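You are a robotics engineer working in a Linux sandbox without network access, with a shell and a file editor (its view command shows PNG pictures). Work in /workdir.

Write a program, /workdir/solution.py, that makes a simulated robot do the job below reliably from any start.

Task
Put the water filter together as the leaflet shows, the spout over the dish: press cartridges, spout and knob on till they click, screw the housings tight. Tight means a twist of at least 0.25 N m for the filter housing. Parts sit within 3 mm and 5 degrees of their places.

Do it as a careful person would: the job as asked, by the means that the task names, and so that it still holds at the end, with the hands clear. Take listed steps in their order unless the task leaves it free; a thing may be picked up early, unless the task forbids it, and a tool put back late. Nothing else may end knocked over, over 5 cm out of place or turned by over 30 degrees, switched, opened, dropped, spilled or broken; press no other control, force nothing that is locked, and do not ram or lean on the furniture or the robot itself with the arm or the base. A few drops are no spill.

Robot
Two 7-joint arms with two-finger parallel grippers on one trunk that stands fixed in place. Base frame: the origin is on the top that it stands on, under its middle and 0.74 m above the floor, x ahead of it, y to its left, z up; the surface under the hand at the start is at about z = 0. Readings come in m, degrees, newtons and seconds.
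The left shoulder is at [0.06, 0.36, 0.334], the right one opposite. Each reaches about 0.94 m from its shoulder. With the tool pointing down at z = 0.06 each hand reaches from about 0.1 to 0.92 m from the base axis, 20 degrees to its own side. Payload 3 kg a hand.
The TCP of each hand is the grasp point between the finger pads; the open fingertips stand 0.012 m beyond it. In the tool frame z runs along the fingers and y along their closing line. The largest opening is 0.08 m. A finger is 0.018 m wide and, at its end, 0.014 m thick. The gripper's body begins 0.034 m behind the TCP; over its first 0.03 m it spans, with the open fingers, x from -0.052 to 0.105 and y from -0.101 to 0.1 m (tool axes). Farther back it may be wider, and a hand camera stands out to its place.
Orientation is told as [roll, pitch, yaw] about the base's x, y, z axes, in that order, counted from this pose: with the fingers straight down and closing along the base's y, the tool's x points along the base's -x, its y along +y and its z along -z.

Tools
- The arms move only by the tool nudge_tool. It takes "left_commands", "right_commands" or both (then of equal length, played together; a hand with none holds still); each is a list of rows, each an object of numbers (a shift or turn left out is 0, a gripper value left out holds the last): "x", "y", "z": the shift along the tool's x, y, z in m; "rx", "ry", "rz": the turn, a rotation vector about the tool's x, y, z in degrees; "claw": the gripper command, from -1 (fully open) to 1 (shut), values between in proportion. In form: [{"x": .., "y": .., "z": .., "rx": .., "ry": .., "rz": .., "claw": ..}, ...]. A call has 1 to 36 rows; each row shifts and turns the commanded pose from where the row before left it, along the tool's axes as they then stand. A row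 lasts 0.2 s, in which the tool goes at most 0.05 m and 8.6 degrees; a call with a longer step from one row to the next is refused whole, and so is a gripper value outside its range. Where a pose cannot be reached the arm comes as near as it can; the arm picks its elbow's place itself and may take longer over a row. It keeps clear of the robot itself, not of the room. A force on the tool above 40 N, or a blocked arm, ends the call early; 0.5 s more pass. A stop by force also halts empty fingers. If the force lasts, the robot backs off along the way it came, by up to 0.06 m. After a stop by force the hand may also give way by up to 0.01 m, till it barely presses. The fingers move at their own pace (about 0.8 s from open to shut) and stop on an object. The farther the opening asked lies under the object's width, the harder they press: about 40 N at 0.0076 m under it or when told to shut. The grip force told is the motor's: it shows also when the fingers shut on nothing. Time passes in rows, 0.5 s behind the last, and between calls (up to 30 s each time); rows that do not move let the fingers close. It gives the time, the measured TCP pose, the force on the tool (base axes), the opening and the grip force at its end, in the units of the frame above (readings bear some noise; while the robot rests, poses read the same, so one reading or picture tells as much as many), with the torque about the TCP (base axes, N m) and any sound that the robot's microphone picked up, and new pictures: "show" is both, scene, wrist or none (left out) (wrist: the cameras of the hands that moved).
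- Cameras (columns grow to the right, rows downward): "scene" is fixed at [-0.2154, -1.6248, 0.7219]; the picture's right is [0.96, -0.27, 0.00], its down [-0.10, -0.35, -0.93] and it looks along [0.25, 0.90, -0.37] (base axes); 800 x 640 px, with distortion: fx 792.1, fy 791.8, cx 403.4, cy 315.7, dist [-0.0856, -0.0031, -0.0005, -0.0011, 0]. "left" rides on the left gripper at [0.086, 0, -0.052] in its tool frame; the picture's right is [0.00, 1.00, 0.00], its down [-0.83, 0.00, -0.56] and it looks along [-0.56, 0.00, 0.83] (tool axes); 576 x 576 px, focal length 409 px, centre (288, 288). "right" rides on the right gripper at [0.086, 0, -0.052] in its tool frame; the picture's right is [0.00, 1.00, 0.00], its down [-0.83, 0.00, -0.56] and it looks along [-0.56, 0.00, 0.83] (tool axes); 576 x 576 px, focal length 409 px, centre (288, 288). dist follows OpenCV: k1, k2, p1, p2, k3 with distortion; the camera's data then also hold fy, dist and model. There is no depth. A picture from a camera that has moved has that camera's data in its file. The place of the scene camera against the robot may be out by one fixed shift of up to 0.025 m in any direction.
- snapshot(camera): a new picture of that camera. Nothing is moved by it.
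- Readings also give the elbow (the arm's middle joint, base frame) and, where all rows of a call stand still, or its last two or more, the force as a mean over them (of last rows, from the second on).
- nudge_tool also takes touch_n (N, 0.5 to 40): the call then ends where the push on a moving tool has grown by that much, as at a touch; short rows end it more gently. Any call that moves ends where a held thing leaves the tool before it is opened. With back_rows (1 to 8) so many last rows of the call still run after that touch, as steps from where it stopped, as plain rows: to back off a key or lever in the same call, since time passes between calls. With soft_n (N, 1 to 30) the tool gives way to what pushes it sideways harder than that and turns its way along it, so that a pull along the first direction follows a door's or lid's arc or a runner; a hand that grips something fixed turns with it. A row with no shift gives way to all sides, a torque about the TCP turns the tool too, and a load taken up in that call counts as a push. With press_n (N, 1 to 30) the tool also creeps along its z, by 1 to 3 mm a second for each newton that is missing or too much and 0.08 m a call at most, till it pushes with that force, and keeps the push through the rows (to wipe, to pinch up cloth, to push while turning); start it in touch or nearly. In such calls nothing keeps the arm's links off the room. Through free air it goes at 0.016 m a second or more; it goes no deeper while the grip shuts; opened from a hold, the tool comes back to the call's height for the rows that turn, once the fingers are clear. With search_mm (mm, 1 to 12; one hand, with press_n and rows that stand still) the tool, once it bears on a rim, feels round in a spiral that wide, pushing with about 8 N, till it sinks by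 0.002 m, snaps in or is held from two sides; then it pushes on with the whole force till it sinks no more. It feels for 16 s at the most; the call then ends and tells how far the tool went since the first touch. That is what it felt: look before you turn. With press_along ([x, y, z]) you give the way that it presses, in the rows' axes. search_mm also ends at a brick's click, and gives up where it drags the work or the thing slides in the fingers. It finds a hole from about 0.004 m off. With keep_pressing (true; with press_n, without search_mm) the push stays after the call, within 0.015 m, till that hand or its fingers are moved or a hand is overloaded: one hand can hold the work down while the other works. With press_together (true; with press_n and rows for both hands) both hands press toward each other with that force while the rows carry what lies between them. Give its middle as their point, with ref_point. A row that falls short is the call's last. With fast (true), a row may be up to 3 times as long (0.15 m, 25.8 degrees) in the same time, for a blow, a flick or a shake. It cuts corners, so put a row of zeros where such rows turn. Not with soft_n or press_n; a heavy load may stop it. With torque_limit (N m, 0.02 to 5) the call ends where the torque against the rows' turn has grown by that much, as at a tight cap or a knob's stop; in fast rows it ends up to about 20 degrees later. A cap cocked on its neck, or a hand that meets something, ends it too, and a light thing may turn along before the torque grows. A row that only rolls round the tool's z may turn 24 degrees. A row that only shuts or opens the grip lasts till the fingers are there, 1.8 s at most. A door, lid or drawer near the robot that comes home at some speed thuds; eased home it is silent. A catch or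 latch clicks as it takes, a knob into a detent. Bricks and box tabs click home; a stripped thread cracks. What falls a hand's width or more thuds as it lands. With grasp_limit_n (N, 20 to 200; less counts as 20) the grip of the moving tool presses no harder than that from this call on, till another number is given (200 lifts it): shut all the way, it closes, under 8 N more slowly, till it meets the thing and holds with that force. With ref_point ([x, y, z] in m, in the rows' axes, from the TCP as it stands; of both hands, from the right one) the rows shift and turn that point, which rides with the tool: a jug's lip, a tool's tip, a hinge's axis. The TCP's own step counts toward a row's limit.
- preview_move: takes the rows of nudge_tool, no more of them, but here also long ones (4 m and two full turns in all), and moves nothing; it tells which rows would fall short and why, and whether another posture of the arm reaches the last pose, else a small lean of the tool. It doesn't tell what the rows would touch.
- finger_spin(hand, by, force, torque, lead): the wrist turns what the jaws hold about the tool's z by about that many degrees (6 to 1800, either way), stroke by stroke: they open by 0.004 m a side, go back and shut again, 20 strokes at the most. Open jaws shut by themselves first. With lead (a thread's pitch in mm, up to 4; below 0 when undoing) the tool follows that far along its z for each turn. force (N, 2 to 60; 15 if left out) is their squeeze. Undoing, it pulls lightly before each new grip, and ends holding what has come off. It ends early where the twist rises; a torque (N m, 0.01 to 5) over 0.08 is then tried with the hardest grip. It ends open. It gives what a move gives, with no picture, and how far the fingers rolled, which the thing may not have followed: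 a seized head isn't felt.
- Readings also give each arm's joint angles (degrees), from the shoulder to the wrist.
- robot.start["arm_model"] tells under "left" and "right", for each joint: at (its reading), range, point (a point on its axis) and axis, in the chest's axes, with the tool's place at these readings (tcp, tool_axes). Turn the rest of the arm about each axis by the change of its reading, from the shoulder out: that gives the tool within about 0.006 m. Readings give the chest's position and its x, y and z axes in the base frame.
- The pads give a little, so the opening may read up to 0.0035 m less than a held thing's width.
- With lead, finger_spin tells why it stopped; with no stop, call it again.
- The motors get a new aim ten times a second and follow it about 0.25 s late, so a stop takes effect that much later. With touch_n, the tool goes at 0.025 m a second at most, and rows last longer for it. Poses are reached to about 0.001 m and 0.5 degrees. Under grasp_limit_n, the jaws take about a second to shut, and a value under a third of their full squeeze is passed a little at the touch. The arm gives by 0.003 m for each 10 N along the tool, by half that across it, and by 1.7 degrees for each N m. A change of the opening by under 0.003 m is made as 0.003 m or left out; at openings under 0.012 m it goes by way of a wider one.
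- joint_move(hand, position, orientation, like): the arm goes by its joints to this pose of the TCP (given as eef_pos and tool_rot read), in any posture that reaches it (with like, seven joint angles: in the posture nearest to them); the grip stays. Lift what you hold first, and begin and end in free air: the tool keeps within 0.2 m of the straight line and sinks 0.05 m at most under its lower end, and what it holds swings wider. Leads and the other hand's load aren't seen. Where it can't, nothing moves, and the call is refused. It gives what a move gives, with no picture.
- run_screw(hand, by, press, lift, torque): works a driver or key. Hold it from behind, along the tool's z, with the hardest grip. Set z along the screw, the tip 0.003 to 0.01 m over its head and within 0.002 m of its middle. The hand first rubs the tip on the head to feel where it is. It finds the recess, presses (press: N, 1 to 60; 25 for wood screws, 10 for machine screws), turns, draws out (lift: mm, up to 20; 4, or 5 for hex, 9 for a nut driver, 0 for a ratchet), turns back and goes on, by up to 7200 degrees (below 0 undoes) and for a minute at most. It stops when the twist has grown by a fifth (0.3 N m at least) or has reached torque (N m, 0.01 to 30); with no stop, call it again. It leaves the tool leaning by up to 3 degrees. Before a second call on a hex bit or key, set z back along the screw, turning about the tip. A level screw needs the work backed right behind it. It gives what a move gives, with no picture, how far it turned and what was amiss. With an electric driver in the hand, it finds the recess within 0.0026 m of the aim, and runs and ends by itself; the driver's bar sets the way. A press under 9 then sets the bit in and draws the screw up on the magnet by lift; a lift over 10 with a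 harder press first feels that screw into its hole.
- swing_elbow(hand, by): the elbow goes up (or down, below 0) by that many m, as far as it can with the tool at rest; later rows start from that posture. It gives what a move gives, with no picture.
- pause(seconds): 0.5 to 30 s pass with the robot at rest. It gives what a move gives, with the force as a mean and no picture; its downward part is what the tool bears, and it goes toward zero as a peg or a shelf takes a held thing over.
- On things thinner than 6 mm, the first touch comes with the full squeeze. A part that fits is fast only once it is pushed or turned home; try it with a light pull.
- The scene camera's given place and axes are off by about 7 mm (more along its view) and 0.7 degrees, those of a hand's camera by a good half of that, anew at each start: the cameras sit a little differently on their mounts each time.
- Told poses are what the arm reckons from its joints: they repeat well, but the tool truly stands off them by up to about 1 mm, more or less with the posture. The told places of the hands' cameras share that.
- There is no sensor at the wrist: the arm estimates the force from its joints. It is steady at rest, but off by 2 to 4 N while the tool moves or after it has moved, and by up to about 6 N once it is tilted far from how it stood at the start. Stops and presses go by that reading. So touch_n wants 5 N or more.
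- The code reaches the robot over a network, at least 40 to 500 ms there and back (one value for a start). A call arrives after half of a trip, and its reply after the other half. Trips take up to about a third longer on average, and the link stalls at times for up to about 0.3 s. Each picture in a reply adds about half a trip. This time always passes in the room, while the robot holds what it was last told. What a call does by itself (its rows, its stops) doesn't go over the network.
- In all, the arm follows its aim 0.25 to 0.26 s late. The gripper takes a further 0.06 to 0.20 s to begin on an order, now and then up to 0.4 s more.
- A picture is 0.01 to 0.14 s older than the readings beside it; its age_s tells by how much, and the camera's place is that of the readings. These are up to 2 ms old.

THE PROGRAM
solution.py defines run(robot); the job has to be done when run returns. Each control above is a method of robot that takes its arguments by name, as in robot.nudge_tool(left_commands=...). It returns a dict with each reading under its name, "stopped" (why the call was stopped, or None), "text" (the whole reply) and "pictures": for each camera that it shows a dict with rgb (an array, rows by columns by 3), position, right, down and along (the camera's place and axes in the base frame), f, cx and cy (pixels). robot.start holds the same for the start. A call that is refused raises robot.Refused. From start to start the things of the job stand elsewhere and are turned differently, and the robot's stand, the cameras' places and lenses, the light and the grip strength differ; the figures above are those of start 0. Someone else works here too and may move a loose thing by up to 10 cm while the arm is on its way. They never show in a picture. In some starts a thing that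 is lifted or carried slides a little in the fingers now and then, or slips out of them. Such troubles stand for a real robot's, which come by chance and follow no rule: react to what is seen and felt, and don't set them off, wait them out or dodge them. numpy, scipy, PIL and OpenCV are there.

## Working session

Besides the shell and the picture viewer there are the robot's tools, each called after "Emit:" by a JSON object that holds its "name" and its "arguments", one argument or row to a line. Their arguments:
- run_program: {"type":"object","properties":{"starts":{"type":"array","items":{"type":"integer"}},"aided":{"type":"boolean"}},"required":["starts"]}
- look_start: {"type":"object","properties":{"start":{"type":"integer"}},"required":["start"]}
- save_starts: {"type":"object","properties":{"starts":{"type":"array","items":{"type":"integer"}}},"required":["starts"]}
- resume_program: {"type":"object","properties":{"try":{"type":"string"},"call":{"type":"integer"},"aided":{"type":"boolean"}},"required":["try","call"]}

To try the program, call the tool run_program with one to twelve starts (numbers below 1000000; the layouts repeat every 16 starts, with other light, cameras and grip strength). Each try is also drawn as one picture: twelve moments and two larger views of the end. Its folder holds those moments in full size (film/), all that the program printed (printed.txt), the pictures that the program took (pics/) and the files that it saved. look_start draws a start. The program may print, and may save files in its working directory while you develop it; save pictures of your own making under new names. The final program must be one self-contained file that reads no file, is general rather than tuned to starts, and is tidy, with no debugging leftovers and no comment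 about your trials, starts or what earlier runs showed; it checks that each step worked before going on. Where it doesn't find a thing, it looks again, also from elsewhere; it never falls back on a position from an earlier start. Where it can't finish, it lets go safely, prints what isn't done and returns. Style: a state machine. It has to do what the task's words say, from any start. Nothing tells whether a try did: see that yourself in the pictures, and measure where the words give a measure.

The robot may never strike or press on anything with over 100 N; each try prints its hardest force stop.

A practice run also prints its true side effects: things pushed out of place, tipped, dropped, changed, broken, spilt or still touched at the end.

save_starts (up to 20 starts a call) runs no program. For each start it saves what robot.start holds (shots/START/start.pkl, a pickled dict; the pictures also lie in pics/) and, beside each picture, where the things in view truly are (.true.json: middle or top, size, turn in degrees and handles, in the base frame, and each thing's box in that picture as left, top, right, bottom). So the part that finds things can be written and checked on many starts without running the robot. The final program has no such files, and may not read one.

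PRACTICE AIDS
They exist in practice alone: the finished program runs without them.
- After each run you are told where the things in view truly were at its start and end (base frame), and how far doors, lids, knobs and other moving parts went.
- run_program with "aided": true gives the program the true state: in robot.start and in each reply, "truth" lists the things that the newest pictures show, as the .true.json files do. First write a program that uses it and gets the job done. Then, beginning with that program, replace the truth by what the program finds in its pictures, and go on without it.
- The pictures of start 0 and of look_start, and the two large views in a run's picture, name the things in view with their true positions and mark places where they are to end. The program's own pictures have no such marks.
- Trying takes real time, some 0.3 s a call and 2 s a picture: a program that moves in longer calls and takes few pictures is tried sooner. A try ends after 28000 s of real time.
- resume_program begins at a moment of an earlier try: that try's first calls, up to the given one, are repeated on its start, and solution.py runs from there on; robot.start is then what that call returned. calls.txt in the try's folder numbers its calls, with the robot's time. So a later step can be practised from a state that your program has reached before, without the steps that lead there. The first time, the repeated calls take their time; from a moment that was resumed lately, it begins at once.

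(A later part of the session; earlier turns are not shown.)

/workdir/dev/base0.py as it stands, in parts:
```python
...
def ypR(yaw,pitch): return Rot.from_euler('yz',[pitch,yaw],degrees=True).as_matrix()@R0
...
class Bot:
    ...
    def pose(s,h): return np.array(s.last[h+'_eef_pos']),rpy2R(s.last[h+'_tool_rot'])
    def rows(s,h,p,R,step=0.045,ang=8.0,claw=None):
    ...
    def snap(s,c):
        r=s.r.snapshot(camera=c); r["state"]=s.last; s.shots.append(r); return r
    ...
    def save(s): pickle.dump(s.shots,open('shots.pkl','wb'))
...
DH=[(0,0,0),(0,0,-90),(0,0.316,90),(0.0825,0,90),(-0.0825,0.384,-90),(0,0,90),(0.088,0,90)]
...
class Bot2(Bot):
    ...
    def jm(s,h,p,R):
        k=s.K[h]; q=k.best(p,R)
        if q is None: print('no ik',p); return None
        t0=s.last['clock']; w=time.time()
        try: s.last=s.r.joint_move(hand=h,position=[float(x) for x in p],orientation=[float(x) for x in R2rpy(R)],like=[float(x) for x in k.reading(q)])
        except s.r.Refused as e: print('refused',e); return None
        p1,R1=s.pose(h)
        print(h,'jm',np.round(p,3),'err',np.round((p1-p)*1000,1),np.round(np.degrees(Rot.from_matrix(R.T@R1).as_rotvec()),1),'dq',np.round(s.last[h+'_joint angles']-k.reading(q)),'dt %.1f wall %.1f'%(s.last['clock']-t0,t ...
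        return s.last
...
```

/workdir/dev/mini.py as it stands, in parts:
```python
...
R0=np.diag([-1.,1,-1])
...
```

View /workdir/v/a.png

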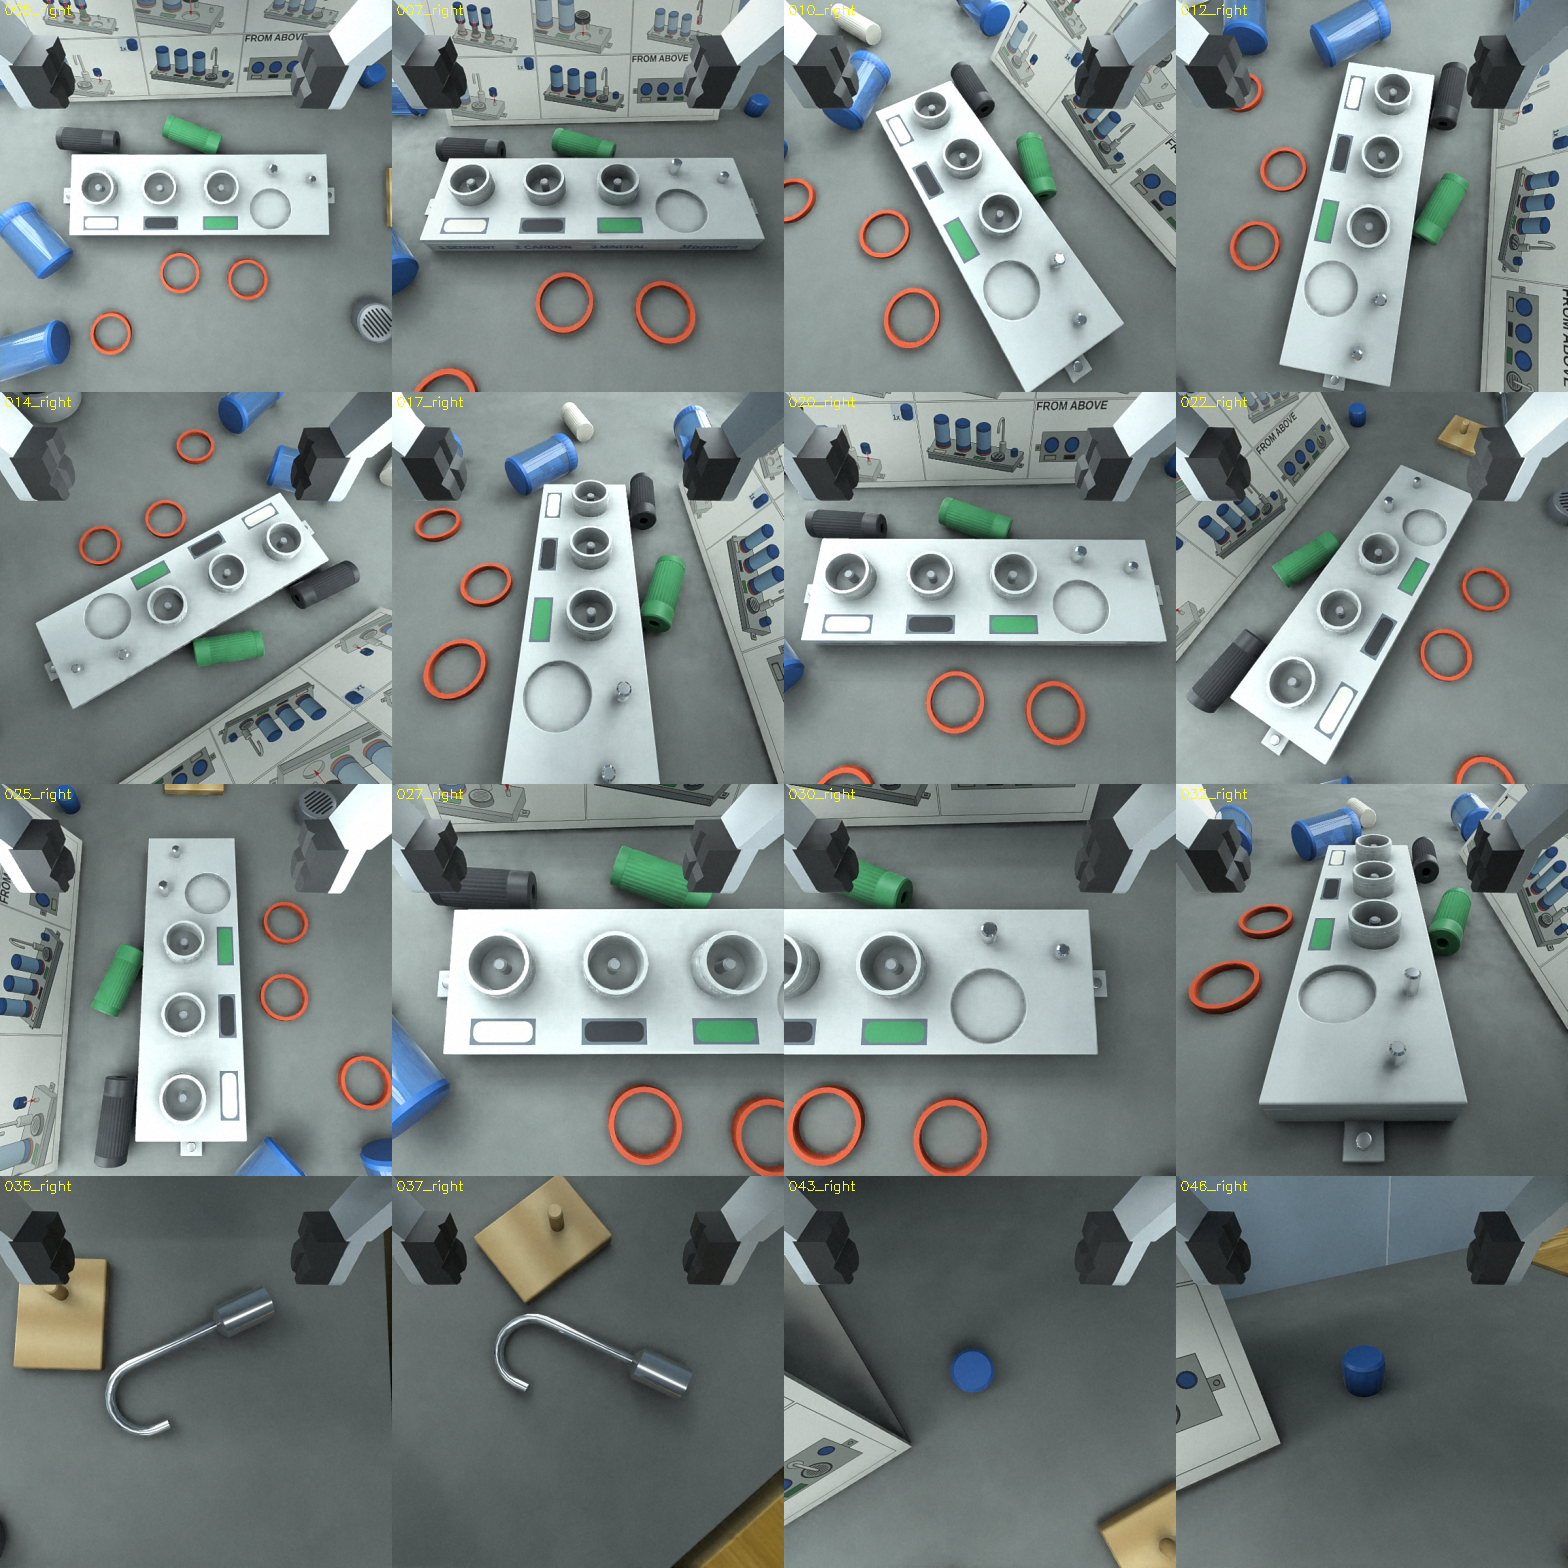

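View /workdir/v/b.png

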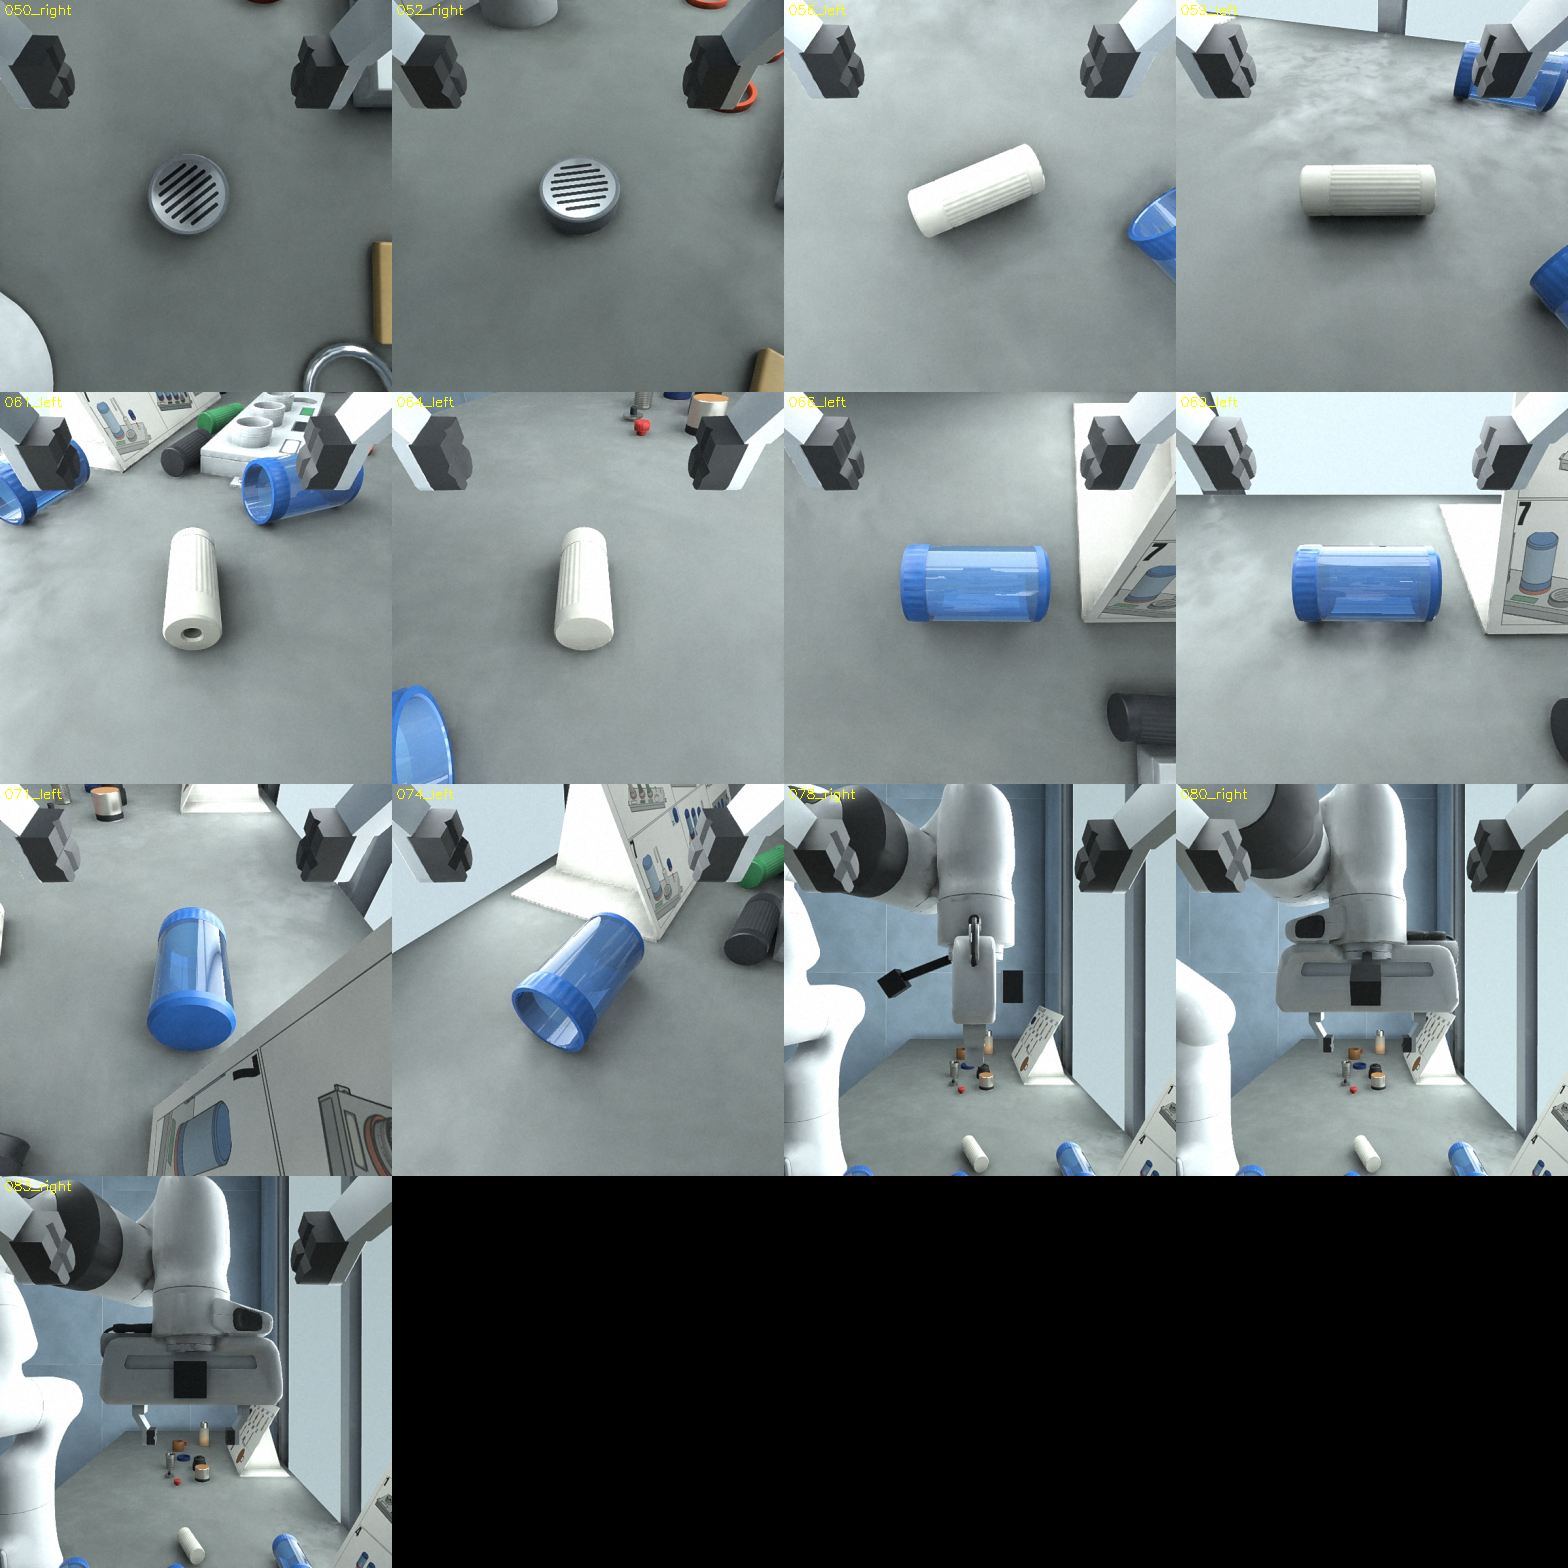

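```bash
cd /workdir; cat > dev/meas.py <<'E'
import pickle,sys,cv2,numpy as np
sys.path.insert(0,'/workdir/dev')
from mini import *
from scipy.optimize import least_squares
from scipy.ndimage import map_coordinates
np.set_printoptions(precision=4,suppress=True,linewidth=170)
class V:
    def __init__(s,shot):
        s.h,p=next(iter(shot['pictures'].items())); s.rgb=p['rgb']; s.f=p['f']; s.c=np.array([p['cx'],p['cy']])
        s.p0=np.array(p['position']); u,_,v=np.linalg.svd(np.array([p['right'],p['down'],p['along']]).T); s.R0=u@v; s.set(np.zeros(6)); s.st=shot['state']
        s.g=cv2.GaussianBlur(s.rgb.astype(np.float32),(0,0),0.7)
    def set(s,e): s.p=s.p0+s.R0@e[:3]; s.R=s.R0@Rot.from_rotvec(e[3:6]).as_matrix()
    def proj(s,X): c=(X-s.p)@s.R; return c[...,:2]/c[...,2:]*s.f+s.c-0.5
    def ortho(s,c,z,half,res,yaw=0):
        n=int(half/res); a,b=np.meshgrid(np.arange(n,-n-1,-1)*res,np.arange(n,-n-1,-1)*res,indexing='ij'); cy,sy=np.cos(yaw),np.sin(yaw)
        uv=s.proj(np.stack([c[0]+a*cy-b*sy,c[1]+a*sy+b*cy,a*0+z],-1)).astype(np.float32)
        return cv2.remap(s.rgb,uv[...,0],uv[...,1],cv2.INTER_CUBIC)
    def find(s,X,T,rng):
        u=s.proj(X); t=s.proj(X+T*1e-4)-u; t/=np.linalg.norm(t,axis=1,keepdims=True); n=np.stack([-t[:,1],t[:,0]],1)
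        d=np.arange(-rng-.5,rng+.51,0.25); P=u[:,None]+n[:,None]*d[None,:,None]
        pr=np.stack([map_coordinates(s.g[...,k],[P[...,1],P[...,0]],order=1,mode='nearest') for k in range(3)],-1)
        g=np.linalg.norm(pr[:,4:]-pr[:,:-4],axis=-1); d=d[2:-2]; i=g.argmax(1); gm=g.max(1)
        w=np.maximum(g-0.7*gm[:,None],0)*(np.abs(d-d[i][:,None])<1.3); off=(w*d).sum(1)/(w.sum(1)+1e-9)
        ok=(gm>10)&(i>0)&(i<len(d)-1)&(u>4).all(1)&(u<571).all(1)&~((u[:,1]>405)&(np.abs(u[:,0]-288)>140))
        return u+n*off[:,None],n,ok
def circ(c,r,n=40):
    a=np.arange(n)*2*np.pi/n; return np.stack([c[0]+r*np.cos(a),c[1]+r*np.sin(a),c[2]+0*a],1),np.stack([-np.sin(a),np.cos(a),0*a],1)
def line(a,b,n=20):
    a,b=np.array(a,float),np.array(b,float); t=(np.arange(n)+1)/(n+1); return a+(b-a)*t[:,None],np.tile((b-a)/np.linalg.norm(b-a),(n,1))
def rect(x0,x1,y0,y1,z,nx,ny): return [line((x0,y0,z),(x0,y1,z),ny),line((x1,y0,z),(x1,y1,z),ny),line((x0,y0,z),(x1,y0,z),nx),line((x0,y1,z),(x1,y1,z),nx)]
def load(run): return [V(s) for s in pickle.load(open(f'/workdir/runs/{run}/shots.pkl','rb'))]
def grid(im,res,step=0.01):
    im=np.ascontiguousarray(im[...,::-1]); n=im.shape[0]//2; k=step/res
    for i in range(-40,41):
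        q=int(round(n+i*k))
        if 0<=q<im.shape[0]:
            o=im.copy(); cv2.line(o,(q,0),(q,im.shape[0]),(0,255,255),1); cv2.line(o,(0,q),(im.shape[0],q),(0,255,255),1); im=cv2.addWeighted(o,0.45 if i%5==0 else .15,im,0.55 if i%5==0 else .85,0)
            if i%2==0: cv2.putText(im,str(-i*10),(q-10,10),0,0.35,(0,0,255)); cv2.putText(im,str(-i*10),(0,q+4),0,0.35,(0,0,255))
    return im
E
python3 - <<'E'
import sys; sys.path.insert(0,'dev')
from meas import *
vs=load('005_start2')
im=grid(vs[0].ortho([0.41,0.04],0.03,0.2,0.0003),0.0003)
cv2.imwrite('v/a.png',im[400:940])
E
```

```text
(no output)
```

View /workdir/v/a.png

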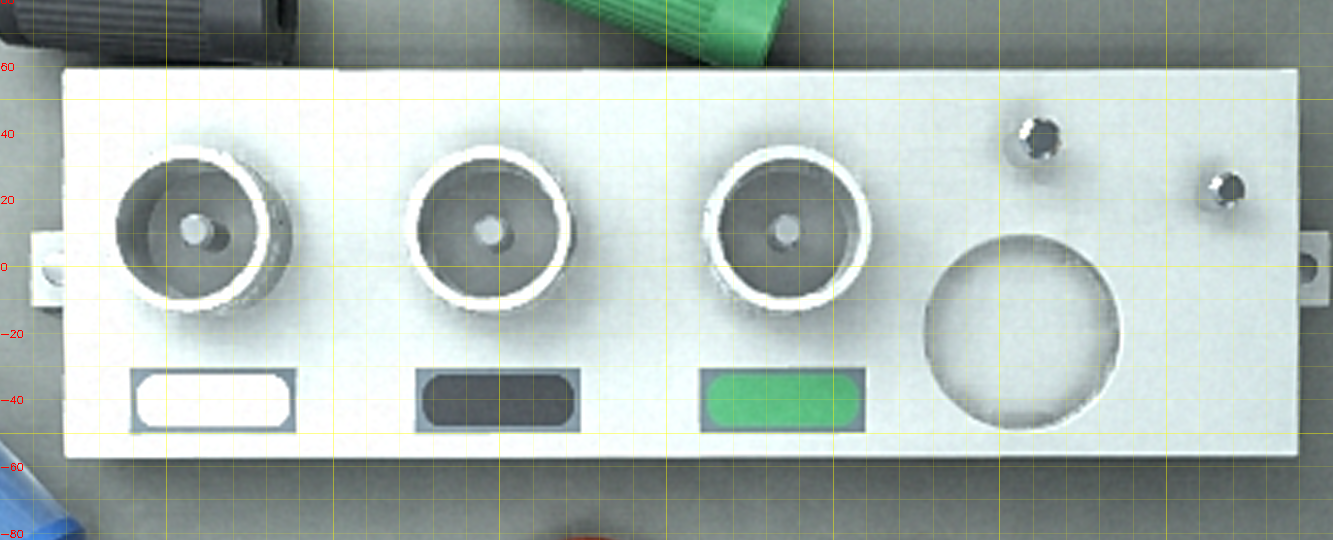

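```bash
cd /workdir; cat > dev/fitbase.py <<'E'
from meas import *
vs=load('005_start2')[:12]
P=dict(e0=0,e1=0,e2=0,e3=0,e4=0,e5=0,x=0.411,y=0.0355,yaw=0,hx=0.058,hy=0.185,z=0.03,lx=-0.041,ly=0.140,lp=0.085,lw=0.025,lh=0.0097,
 nx=0.009,ny=0.14,np=0.085,nz=0.053,ni=0.019,dx=-0.021,dy=-0.102,dr=0.0295,ax=0.035,ay=-0.102,az=0.053,ar=0.006,bx=0.021,by=-0.158,bz=0.047,br=0.005,sz=0.05,sr=0.0045)
names=list(P)
def model(x):
    p=dict(zip(names,x)); E=rect(-p['hx'],p['hx'],-p['hy'],p['hy'],p['z'],12,30); G=[0]*4
    for k in range(3):
        y=p['ly']-k*p['lp']; E+=rect(p['lx']-p['lh'],p['lx']+p['lh'],y-p['lw'],y+p['lw'],p['z'],3,8); G+=[1]*4
        E.append(circ((p['nx'],p['ny']-k*p['np'],p['nz']),p['ni'],30)); G.append(2)
        E.append(circ((p['nx'],p['ny']-k*p['np'],p['sz']),p['sr'],10)); G.append(6)
    E.append(circ((p['dx'],p['dy'],p['z']),p['dr'])); E.append(circ((p['ax'],p['ay'],p['az']),p['ar'],16)); E.append(circ((p['bx'],p['by'],p['bz']),p['br'],16)); G+=[3,4,5]
    R=Rot.from_euler('z',p['yaw']).as_matrix()
    return np.vstack([e[0] for e in E])@R.T+[p['x'],p['y'],0],np.vstack([e[1] for e in E])@R.T,np.concatenate([[g]*len(e[0]) for g,e in zip(G,E)])
x=np.array(list(P.values()),float)
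for it,rng in enumerate([16,12,8,5,4,3,2,2,1.5,1.5]):
    X,T,G=model(x); obs=[]
    for v in vs:
        v.set(x[:6]); u,n,ok=v.find(X,T,rng)
        if it<3: ok&=G==0
        obs.append((u,n,ok))
    free=np.arange(9 if it<2 else 12 if it<4 else len(x))
    def res(y):
        xx=x.copy(); xx[free]=y; X,_,_=model(xx); r=[]
        for v,(u,n,ok) in zip(vs,obs): v.set(xx[:6]); r.append(((v.proj(X)-u)*n).sum(1)[ok])
        return np.concatenate(r)
    o=least_squares(res,x[free],loss='cauchy',f_scale=max(0.3,rng/6),x_scale=0.001); x[free]=o.x
    print(rng,len(o.fun),np.median(np.abs(o.fun)))
print({k:round(v*1000,2) for k,v in zip(names,x.tolist())}); np.save('/tmp/e_r.npy',x[:6])
X,T,G=model(x); ims=[]
for v,(u,n,ok) in zip(vs,obs):
    v.set(x[:6]); r=((v.proj(X)-u)*n).sum(1); m=ok&(G<=1); A=n[m]; sh=np.linalg.lstsq(A,r[m],rcond=None)[0]; print(sh,np.median(np.abs(r[m])))
for i in (1,9,10,11):
    v=vs[i]; im=cv2.resize(v.rgb[...,::-1].copy(),None,fx=2,fy=2,interpolation=cv2.INTER_CUBIC)
    for q in v.proj(X): cv2.circle(im,tuple(np.round(q*2+.5).astype(int)),1,(0,0,255),-1)
    ims.append(im[::-1,::-1][250:1000])
cv2.imwrite('/workdir/v/a.png',np.vstack(ims[2:]))
E
cd dev; python3 fitbase.py
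```

```text
16 926 0.26668505937291653
12 922 0.2627395308188634
8 925 0.26295790105286526
5 3776 0.4906630899875084
4 3716 0.2633938741159067
3 3780 0.24828755471068314
2 3728 0.22099441847778029
2 3709 0.21604582336454764
1.5 3710 0.21191763620681991
1.5 3711 0.21236248114546957
{'e0': -4.56, 'e1': 0.57, 'e2': 1.27, 'e3': 5.03, 'e4': -1.92, 'e5': 0.74, 'x': 409.7, 'y': 30.61, 'yaw': 0.04, 'hx': 57.81, 'hy': 184.42, 'z': 30.23, 'lx': -40.96, 'ly': 139.98, 'lp': 85.09, 'lw': 24.91, 'lh': 9.92, 'nx': 8.07, 'ny': 139.78, 'np': 84.97, 'nz': 52.63, 'ni': 19.99, 'dx': -20.76, 'dy': -101.88, 'dr': 29.3, 'ax': 33.97, 'ay': -102.3, 'az': 50.53, 'ar': 4.53, 'bx': 20.01, 'by': -158.35, 'bz': 44.37, 'br': 3.5, 'sz': 46.79, 'sr': 3.69}
[0.4294 0.2439] 0.3034197273504813
[-0.1942 -0.1229] 0.23386150097314282
[0.0632 0.0573] 0.135270856472638
[ 0.2214 -0.2521] 0.21129941009195702
[ 0.2194 -0.016 ] 0.20146181678622788
[-0.1468 -0.3251] 0.2551919058855316
[-0.1062  0.0211] 0.16333412496639554
[0.0507 0.1246] 0.1558285640235097
[-0.599  -0.2397] 0.510190436946281
[0.5489 0.0199] 0.16517680526955414
[0.3965 0.0048] 0.10206637404542133
[-0.1151 -0.5719] 0.2807698469039463
```

View /workdir/v/a.png

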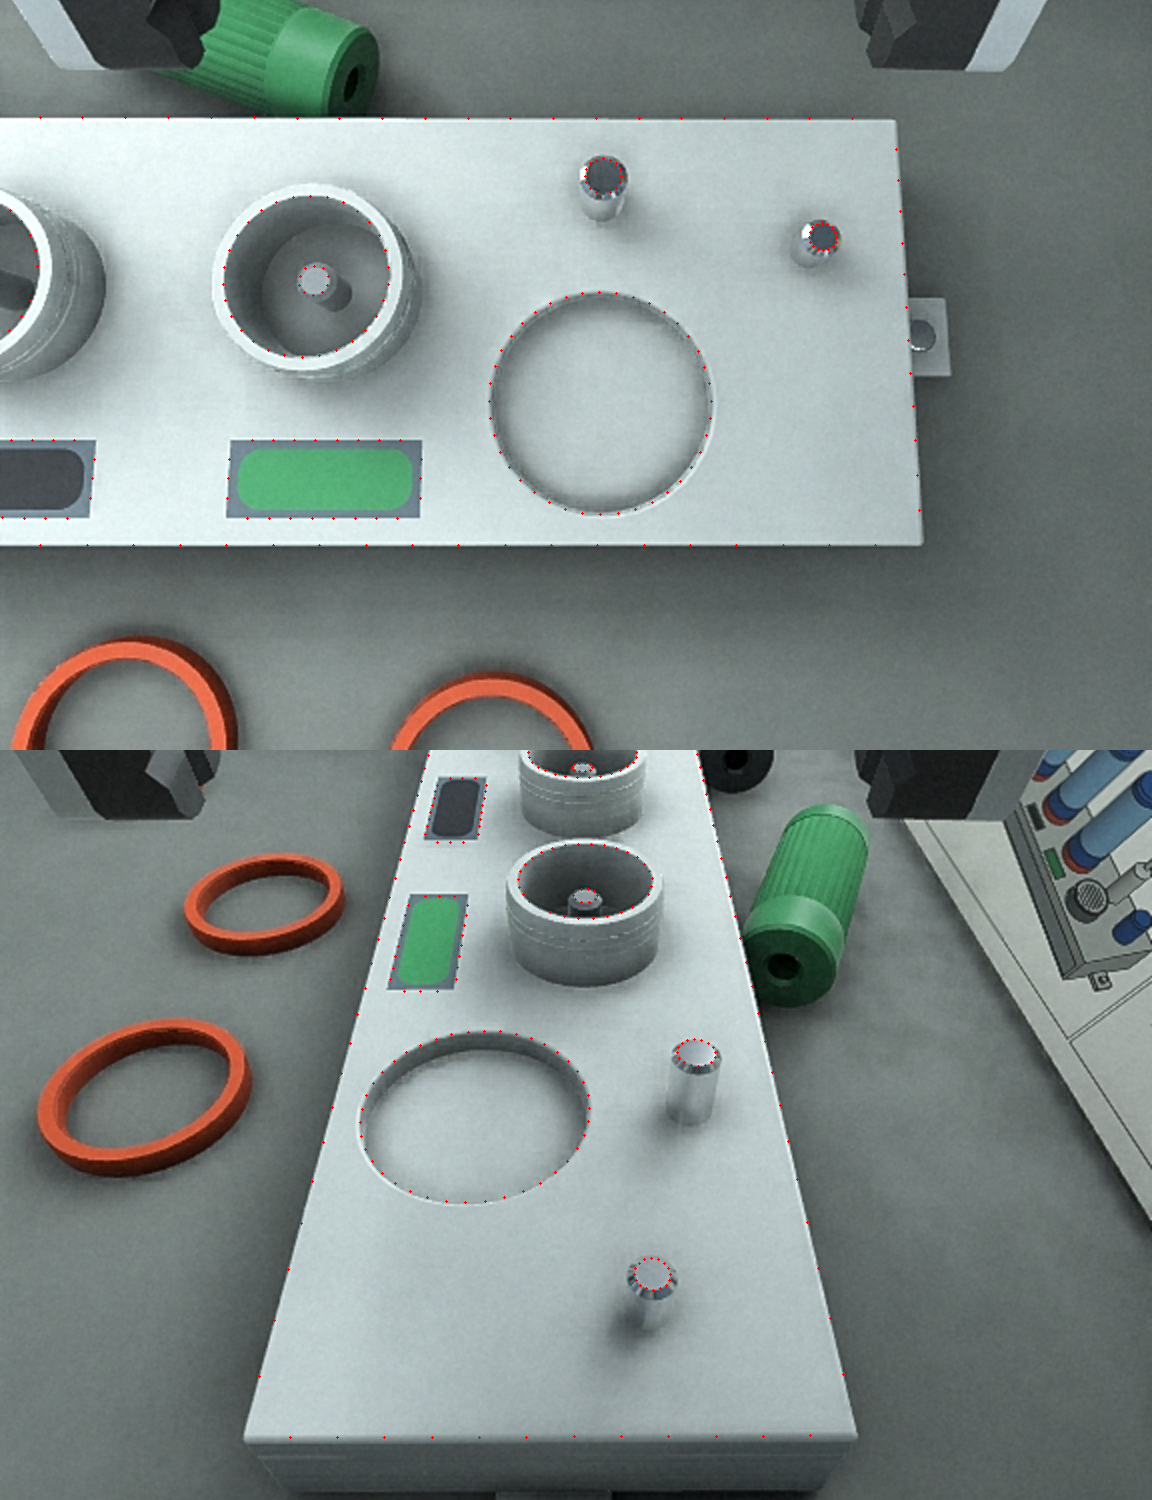

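```bash
cd /workdir/dev; python3 - <<'E'
from meas import *
vs=load('005_start2'); e=np.load('/tmp/e_r.npy')
for v in vs:
    if v.h=='right': v.set(e)
r=0.00025
a=grid(vs[13].ortho([0.36,-0.396],0.009,0.09,r,np.radians(54)),r)
b=grid(vs[22].ortho([0.596,0.344],0.028,0.09,r,np.radians(-1)),r)
c=grid(vs[18].ortho([0.393,0.419],0.017,0.09,r,np.radians(22)),r)
d=grid(vs[9].ortho([0.295,0.059],0.008,0.09,r,0),r)
cv2.imwrite('../v/a.png',np.vstack([np.hstack([a,b])[:560],np.hstack([c,d])[:560]]))
# hand
ims=[]
for i,yo in ((26,0.12),(27,0.12)):
    v=vs[i]; n=360; r=0.0005; A,B=np.meshgrid(np.arange(n,-n-1,-1)*r,np.arange(n,-n-1,-1)*r,indexing='ij')
    uv=v.proj(np.stack([0.40-B,A*0+yo,0.33+0.1+A],-1)).astype(np.float32)
    ims.append(grid(cv2.remap(v.rgb,uv[...,0],uv[...,1],cv2.INTER_CUBIC),r)[:620])
cv2.imwrite('../v/b.png',np.hstack(ims))
E
```

```text
(no output)
```

View /workdir/v/a.png

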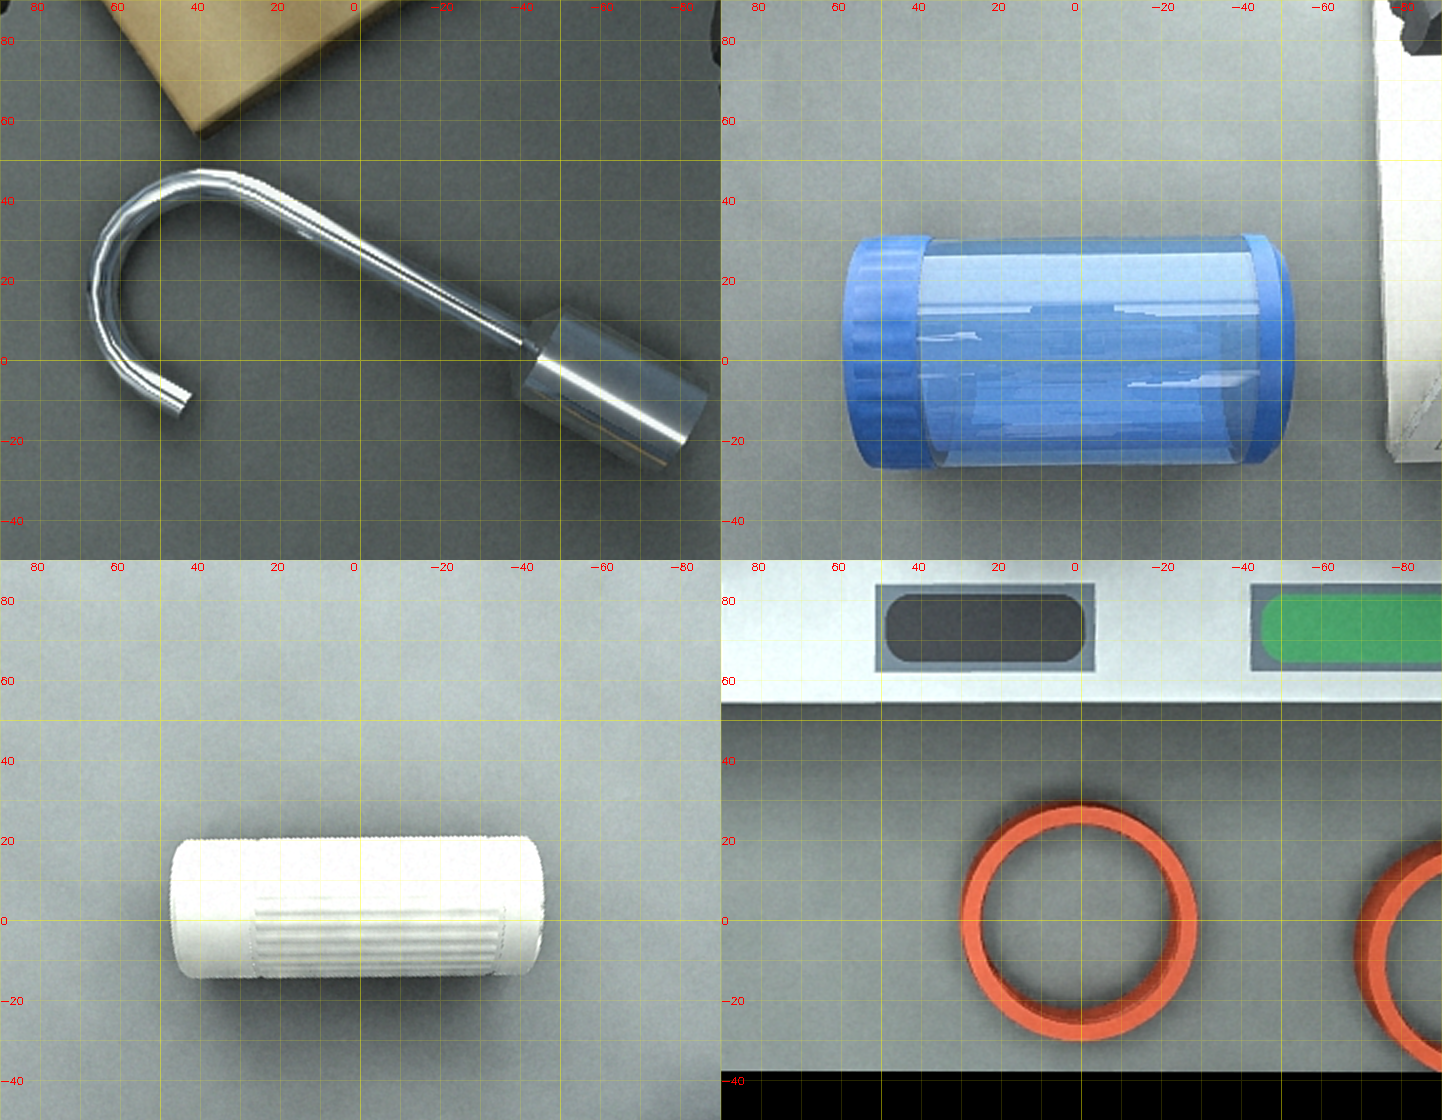

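View /workdir/v/b.png

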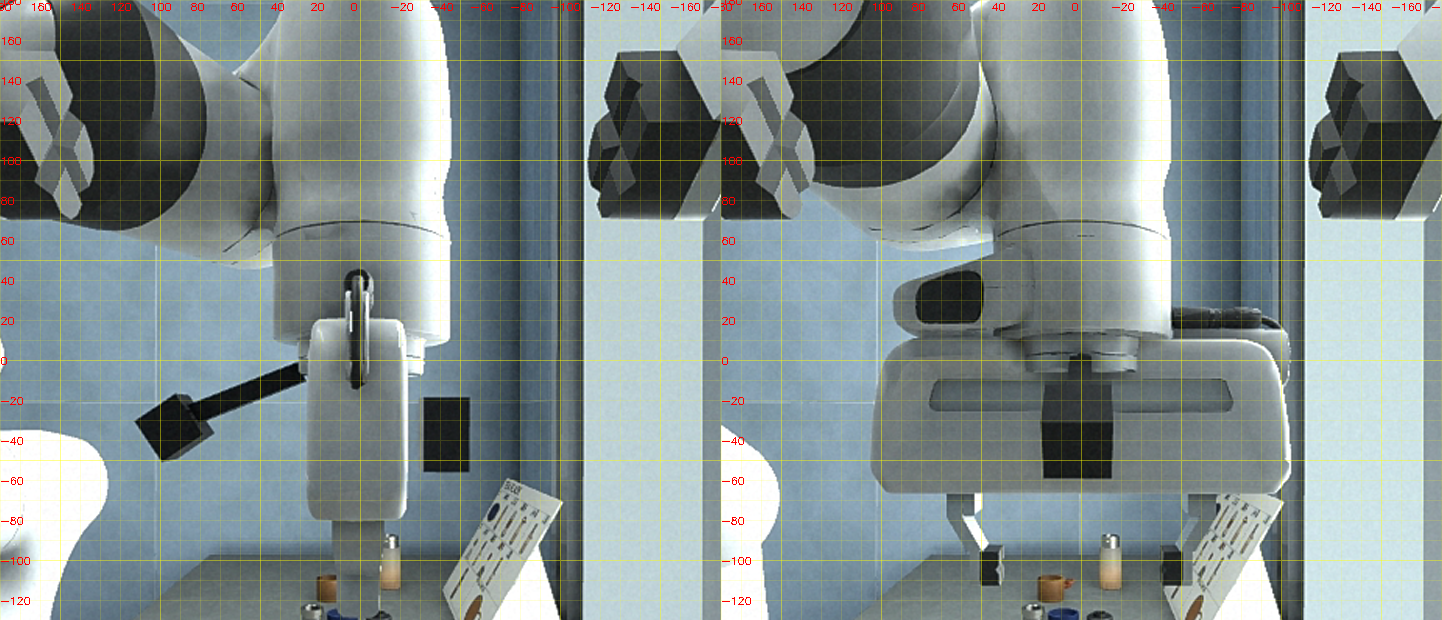

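```bash
cd /workdir
cat >> dev/base0.py <<'E'
    def say(s,h,tag):
        r=s.last; extra=[l for l in r['text'].split('\n') if not any(l.startswith(k) for k in('left_','right_','chest','clock','left joints','right joints'))]
        print('  ',tag,'t',r['clock'],'p',r[h+'_eef_pos'],r[h+'_tool_rot'],'w',r[h+'_width'],'gf',r[h+'_grasp_force'],'F',r[h+'_force'],'T',r[h+'_wrist_torque'],'stop',r['stopped'],extra)
    def n(s,h,rows,tag='',**kw):
        s.last=s.r.nudge_tool(**{h+'_commands':[{k:float(v) for k,v in r.items()} for r in rows]},**kw); s.say(h,tag); return s.last
    def grip(s,h,w,**kw): return s.n(h,[dict(claw=1-w/0.04),{},{}],'grip %.4f'%w,**kw)
    def g(s,h,p,R,step=0.03,tag='',**kw): return s.n(h,s.rows(h,p,R,step),tag,**kw)
    def down(s,h,d,step=0.01,tag='',**kw):
        p,R=s.pose(h); return s.g(h,p-[0,0,d],R,step,tag,**kw)
def frame(z,x):
    z=np.array(z,float);z/=np.linalg.norm(z); x=np.array(x,float); x-=z*(x@z); x/=np.linalg.norm(x); return np.array([x,np.cross(z,x),z]).T
def hd(a): return np.array([np.cos(np.radians(a)),np.sin(np.radians(a)),0])
E
cat dev/base0.py > solution.py; cat >> solution.py <<'E'
def run(robot):
    b=Bot2(robot); B=np.array([0.4097,0.0306,0]); h='right'
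    b.jm('left',[0.35,0.55,0.40],ypR(0,0))
    R=ypR(0,0)
    for k,(c,ws) in enumerate([((0.207,0.16),[0.066,0.0575,0.054,0.05,0.045,0.066,0.056]),((0.295,0.059),[0.066,0.057]),((0.285,-0.042),[0.066,0.054])]):
        R=ypR(0,0) if k else ypR(60,0)
        b.jm(h,[*c,0.14],R); b.grip(h,0.07); b.g(h,[*c,0.0135],R)
        for w in ws:
            b.grip(h,w)
            if k==0: b.snap(h)
        b.g(h,[*c,0.10],R); b.snap(h)
        t=B+[0.008,0.14-0.085*k,0]; R=ypR(0,0)
        b.g(h,t+[0,0,0.10],R); b.g(h,t+[0,0,0.068],R); b.snap(h)
        b.g(h,t+[0,0,0.041],R,0.004,touch_n=6); b.snap(h)
        b.grip(h,0.07); b.g(h,t+[0,0,0.12],R); b.snap(h)
    b.jm(h,[0.35,-0.45,0.4],ypR(0,0))
    b.save()
E
```

```text
(no output)
```

Emit:
{"name": "run_program", "arguments": {
  "starts": [2]
}}

```text
start 2: the program ran to its end; ended at 85 s after 59 calls; force stops 0; side effects: none; picture: runs/006_start2/film.png
truly, at the start (base frame, m): seal ring middle [0.295, 0.059, 0.004], turned -179.0 degrees; seal ring middle [0.207, 0.16, 0.004], turned -176.0 degrees; seal ring middle [0.285, -0.042, 0.004], turned 69.0 degrees; drip dish middle [0.227, -0.223, 0.01], turned 39.0 degrees; sediment cartridge middle [0.393, 0.419, 0.017], turned -68.0 degrees; filter housing middle [0.344, 0.264, 0.028], turned 43.0 degrees; carbon cartridge middle [0.492, 0.195, 0.017], turned 86.0 degrees; filter housing middle [0.192, 0.27, 0.028], turned 107.0 degrees; mineral cartridge middle [0.499, 0.04, 0.017], turned 158.0 degrees; filter housing middle [0.596, 0.344, 0.028], turned 89.0 degrees; spout middle [0.36, -0.396, 0.009], turned 144.0 degrees; tap knob middle [0.594, -0.237, 0.013], turned -81.0 degrees; leaflet middle [0.659, 0.042, 0.133], turned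 -88.0 degrees; spout rest middle [0.406, -0.293, 0.014], turned -91.0 degrees
truly, at the end (base frame, m): seal ring middle [0.291, 0.072, 0.004], turned -176.0 degrees; seal ring middle [0.2, 0.164, 0.004], turned -176.0 degrees; seal ring middle [0.28, -0.058, 0.004], turned 69.0 degrees; drip dish middle [0.227, -0.223, 0.01], turned 39.0 degrees; sediment cartridge middle [0.393, 0.419, 0.017], turned -68.0 degrees; filter housing middle [0.344, 0.264, 0.028], turned 43.0 degrees; carbon cartridge middle [0.492, 0.195, 0.017], turned 86.0 degrees; filter housing middle [0.192, 0.27, 0.028], turned 107.0 degrees; mineral cartridge middle [0.499, 0.04, 0.017], turned 158.0 degrees; filter housing middle [0.596, 0.344, 0.028], turned 89.0 degrees; spout middle [0.36, -0.396, 0.009], turned 144.0 degrees; tap knob middle [0.594, -0.237, 0.013], turned -81.0 degrees; spout rest middle [0.406, -0.293, 0.014], turned -91.0 degrees
4181, 0.0868, 0.1002] [-0.2, 0.1, 0.1] w 0.0569 gf 0.1 F [-0.7, 0.2, 0.9] T [0.12, -0.01, -0.11] stop None []
    t 54.2 p [0.4168, 0.0851, 0.0681] [0.3, -0.1, 0.1] w 0.0569 gf 0.0 F [-0.9, -0.1, 0.4] T [-0.3, -0.08, -0.18] stop None []
    t 57.2 p [0.4184, 0.0865, 0.0425] [0.2, -0.1, 0.1] w 0.0569 gf 0.0 F [-1.0, 1.6, 0.3] T [-0.02, -0.18, -0.05] stop stopped in row 7 (right hand): the force on the tool changed by as much as was asked; the commanded pose now lies on the row's line, as far along as the tool got ["stopped in row 7 (right hand): the force on the tool changed by as much as was asked; the commanded pose now lies on the row's line, as far along as the tool got"]
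   grip 0.0700 t 59.4 p [0.4184, 0.0864, 0.0425] [0.3, -0.1, 0.0] w 0.0698 gf 0.1 F [-1.0, 1.3, 0.1] T [-0.02, -0.18, -0.06] stop None []
    t 60.8 p [0.4175, 0.0856, 0.1191] [-0.5, -0.3, 0.0] w 0.0698 gf 0.1 F [0.2, 1.3, -0.9] T [0.02, -0.09, -0.32] stop None []
right jm [ 0.285 -0.042  0.14 ] err [-0.3 -0.3  0.3] [-0.3  0.  -0.1] dq [-6. -0.  6.  0.  2. -0. -1.] dt 2.5 wall 1.0 None
   grip 0.0700 t 64.8 p [0.285, -0.042, 0.1401] [0.2, 0.1, 0.1] w 0.0698 gf 0.1 F [0.2, 1.1, 0.2] T [0.07, 0.01, -0.32] stop None []
    t 66.6 p [0.2851, -0.0431, 0.013] [-0.2, -0.2, 0.0] w 0.0698 gf 0.1 F [-0.2, -1.2, -0.3] T [0.23, -0.1, -0.01] stop None []
   grip 0.0660 t 68.1 p [0.2849, -0.0432, 0.013] [-0.2, -0.2, 0.0] w 0.0659 gf 0.1 F [-0.4, -1.1, -0.2] T [0.22, -0.08, -0.03] stop None []
   grip 0.0540 t 70.1 p [0.2849, -0.0433, 0.013] [-0.2, -0.2, 0.0] w 0.0536 gf 0.1 F [-0.2, -1.1, -0.3] T [0.21, -0.07, -0.05] stop None []
    t 71.5 p [0.2844, -0.0418, 0.1009] [0.2, 0.0, 0.0] w 0.0536 gf 0.0 F [-0.5, 0.4, -0.1] T [0.06, -0.05, -0.45] stop None []
    t 73.9 p [0.4195, 0.0003, 0.0991] [-0.1, 0.4, 0.1] w 0.0536 gf 0.1 F [-0.9, 0.5, -0.2] T [-0.21, -0.24, -0.17] stop None []
    t 75.2 p [0.4176, 0.0019, 0.0679] [-0.1, -0.3, 0.0] w 0.0536 gf 0.1 F [0.0, 0.9, -0.2] T [-0.09, -0.1, -0.1] stop None []
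    t 77.9 p [0.4175, 0.0004, 0.0422] [0.0, -0.3, 0.1] w 0.0536 gf 0.7 F [-0.4, 1.9, 2.4] T [-0.04, 0.09, -0.33] stop None []
   grip 0.0700 t 80.0 p [0.4173, -0.0, 0.0422] [0.0, -0.2, -0.4] w 0.0698 gf 0.1 F [1.1, 0.9, 3.4] T [0.23, 0.2, -0.32] stop None []
    t 81.6 p [0.4182, 0.0004, 0.1191] [0.0, 0.2, 0.1] w 0.0698 gf 0.1 F [1.1, 1.5, -0.2] T [-0.04, 0.08, -0.18] stop None []
right jm [ 0.35 -0.45  0.4 ] err [-0.7 -0.4 -0.2] [ 0.1 -0.3  0. ] dq [ 0. -0. -0.  0. -0. -0.  0.] dt 3.4 wall 1.3 None
```

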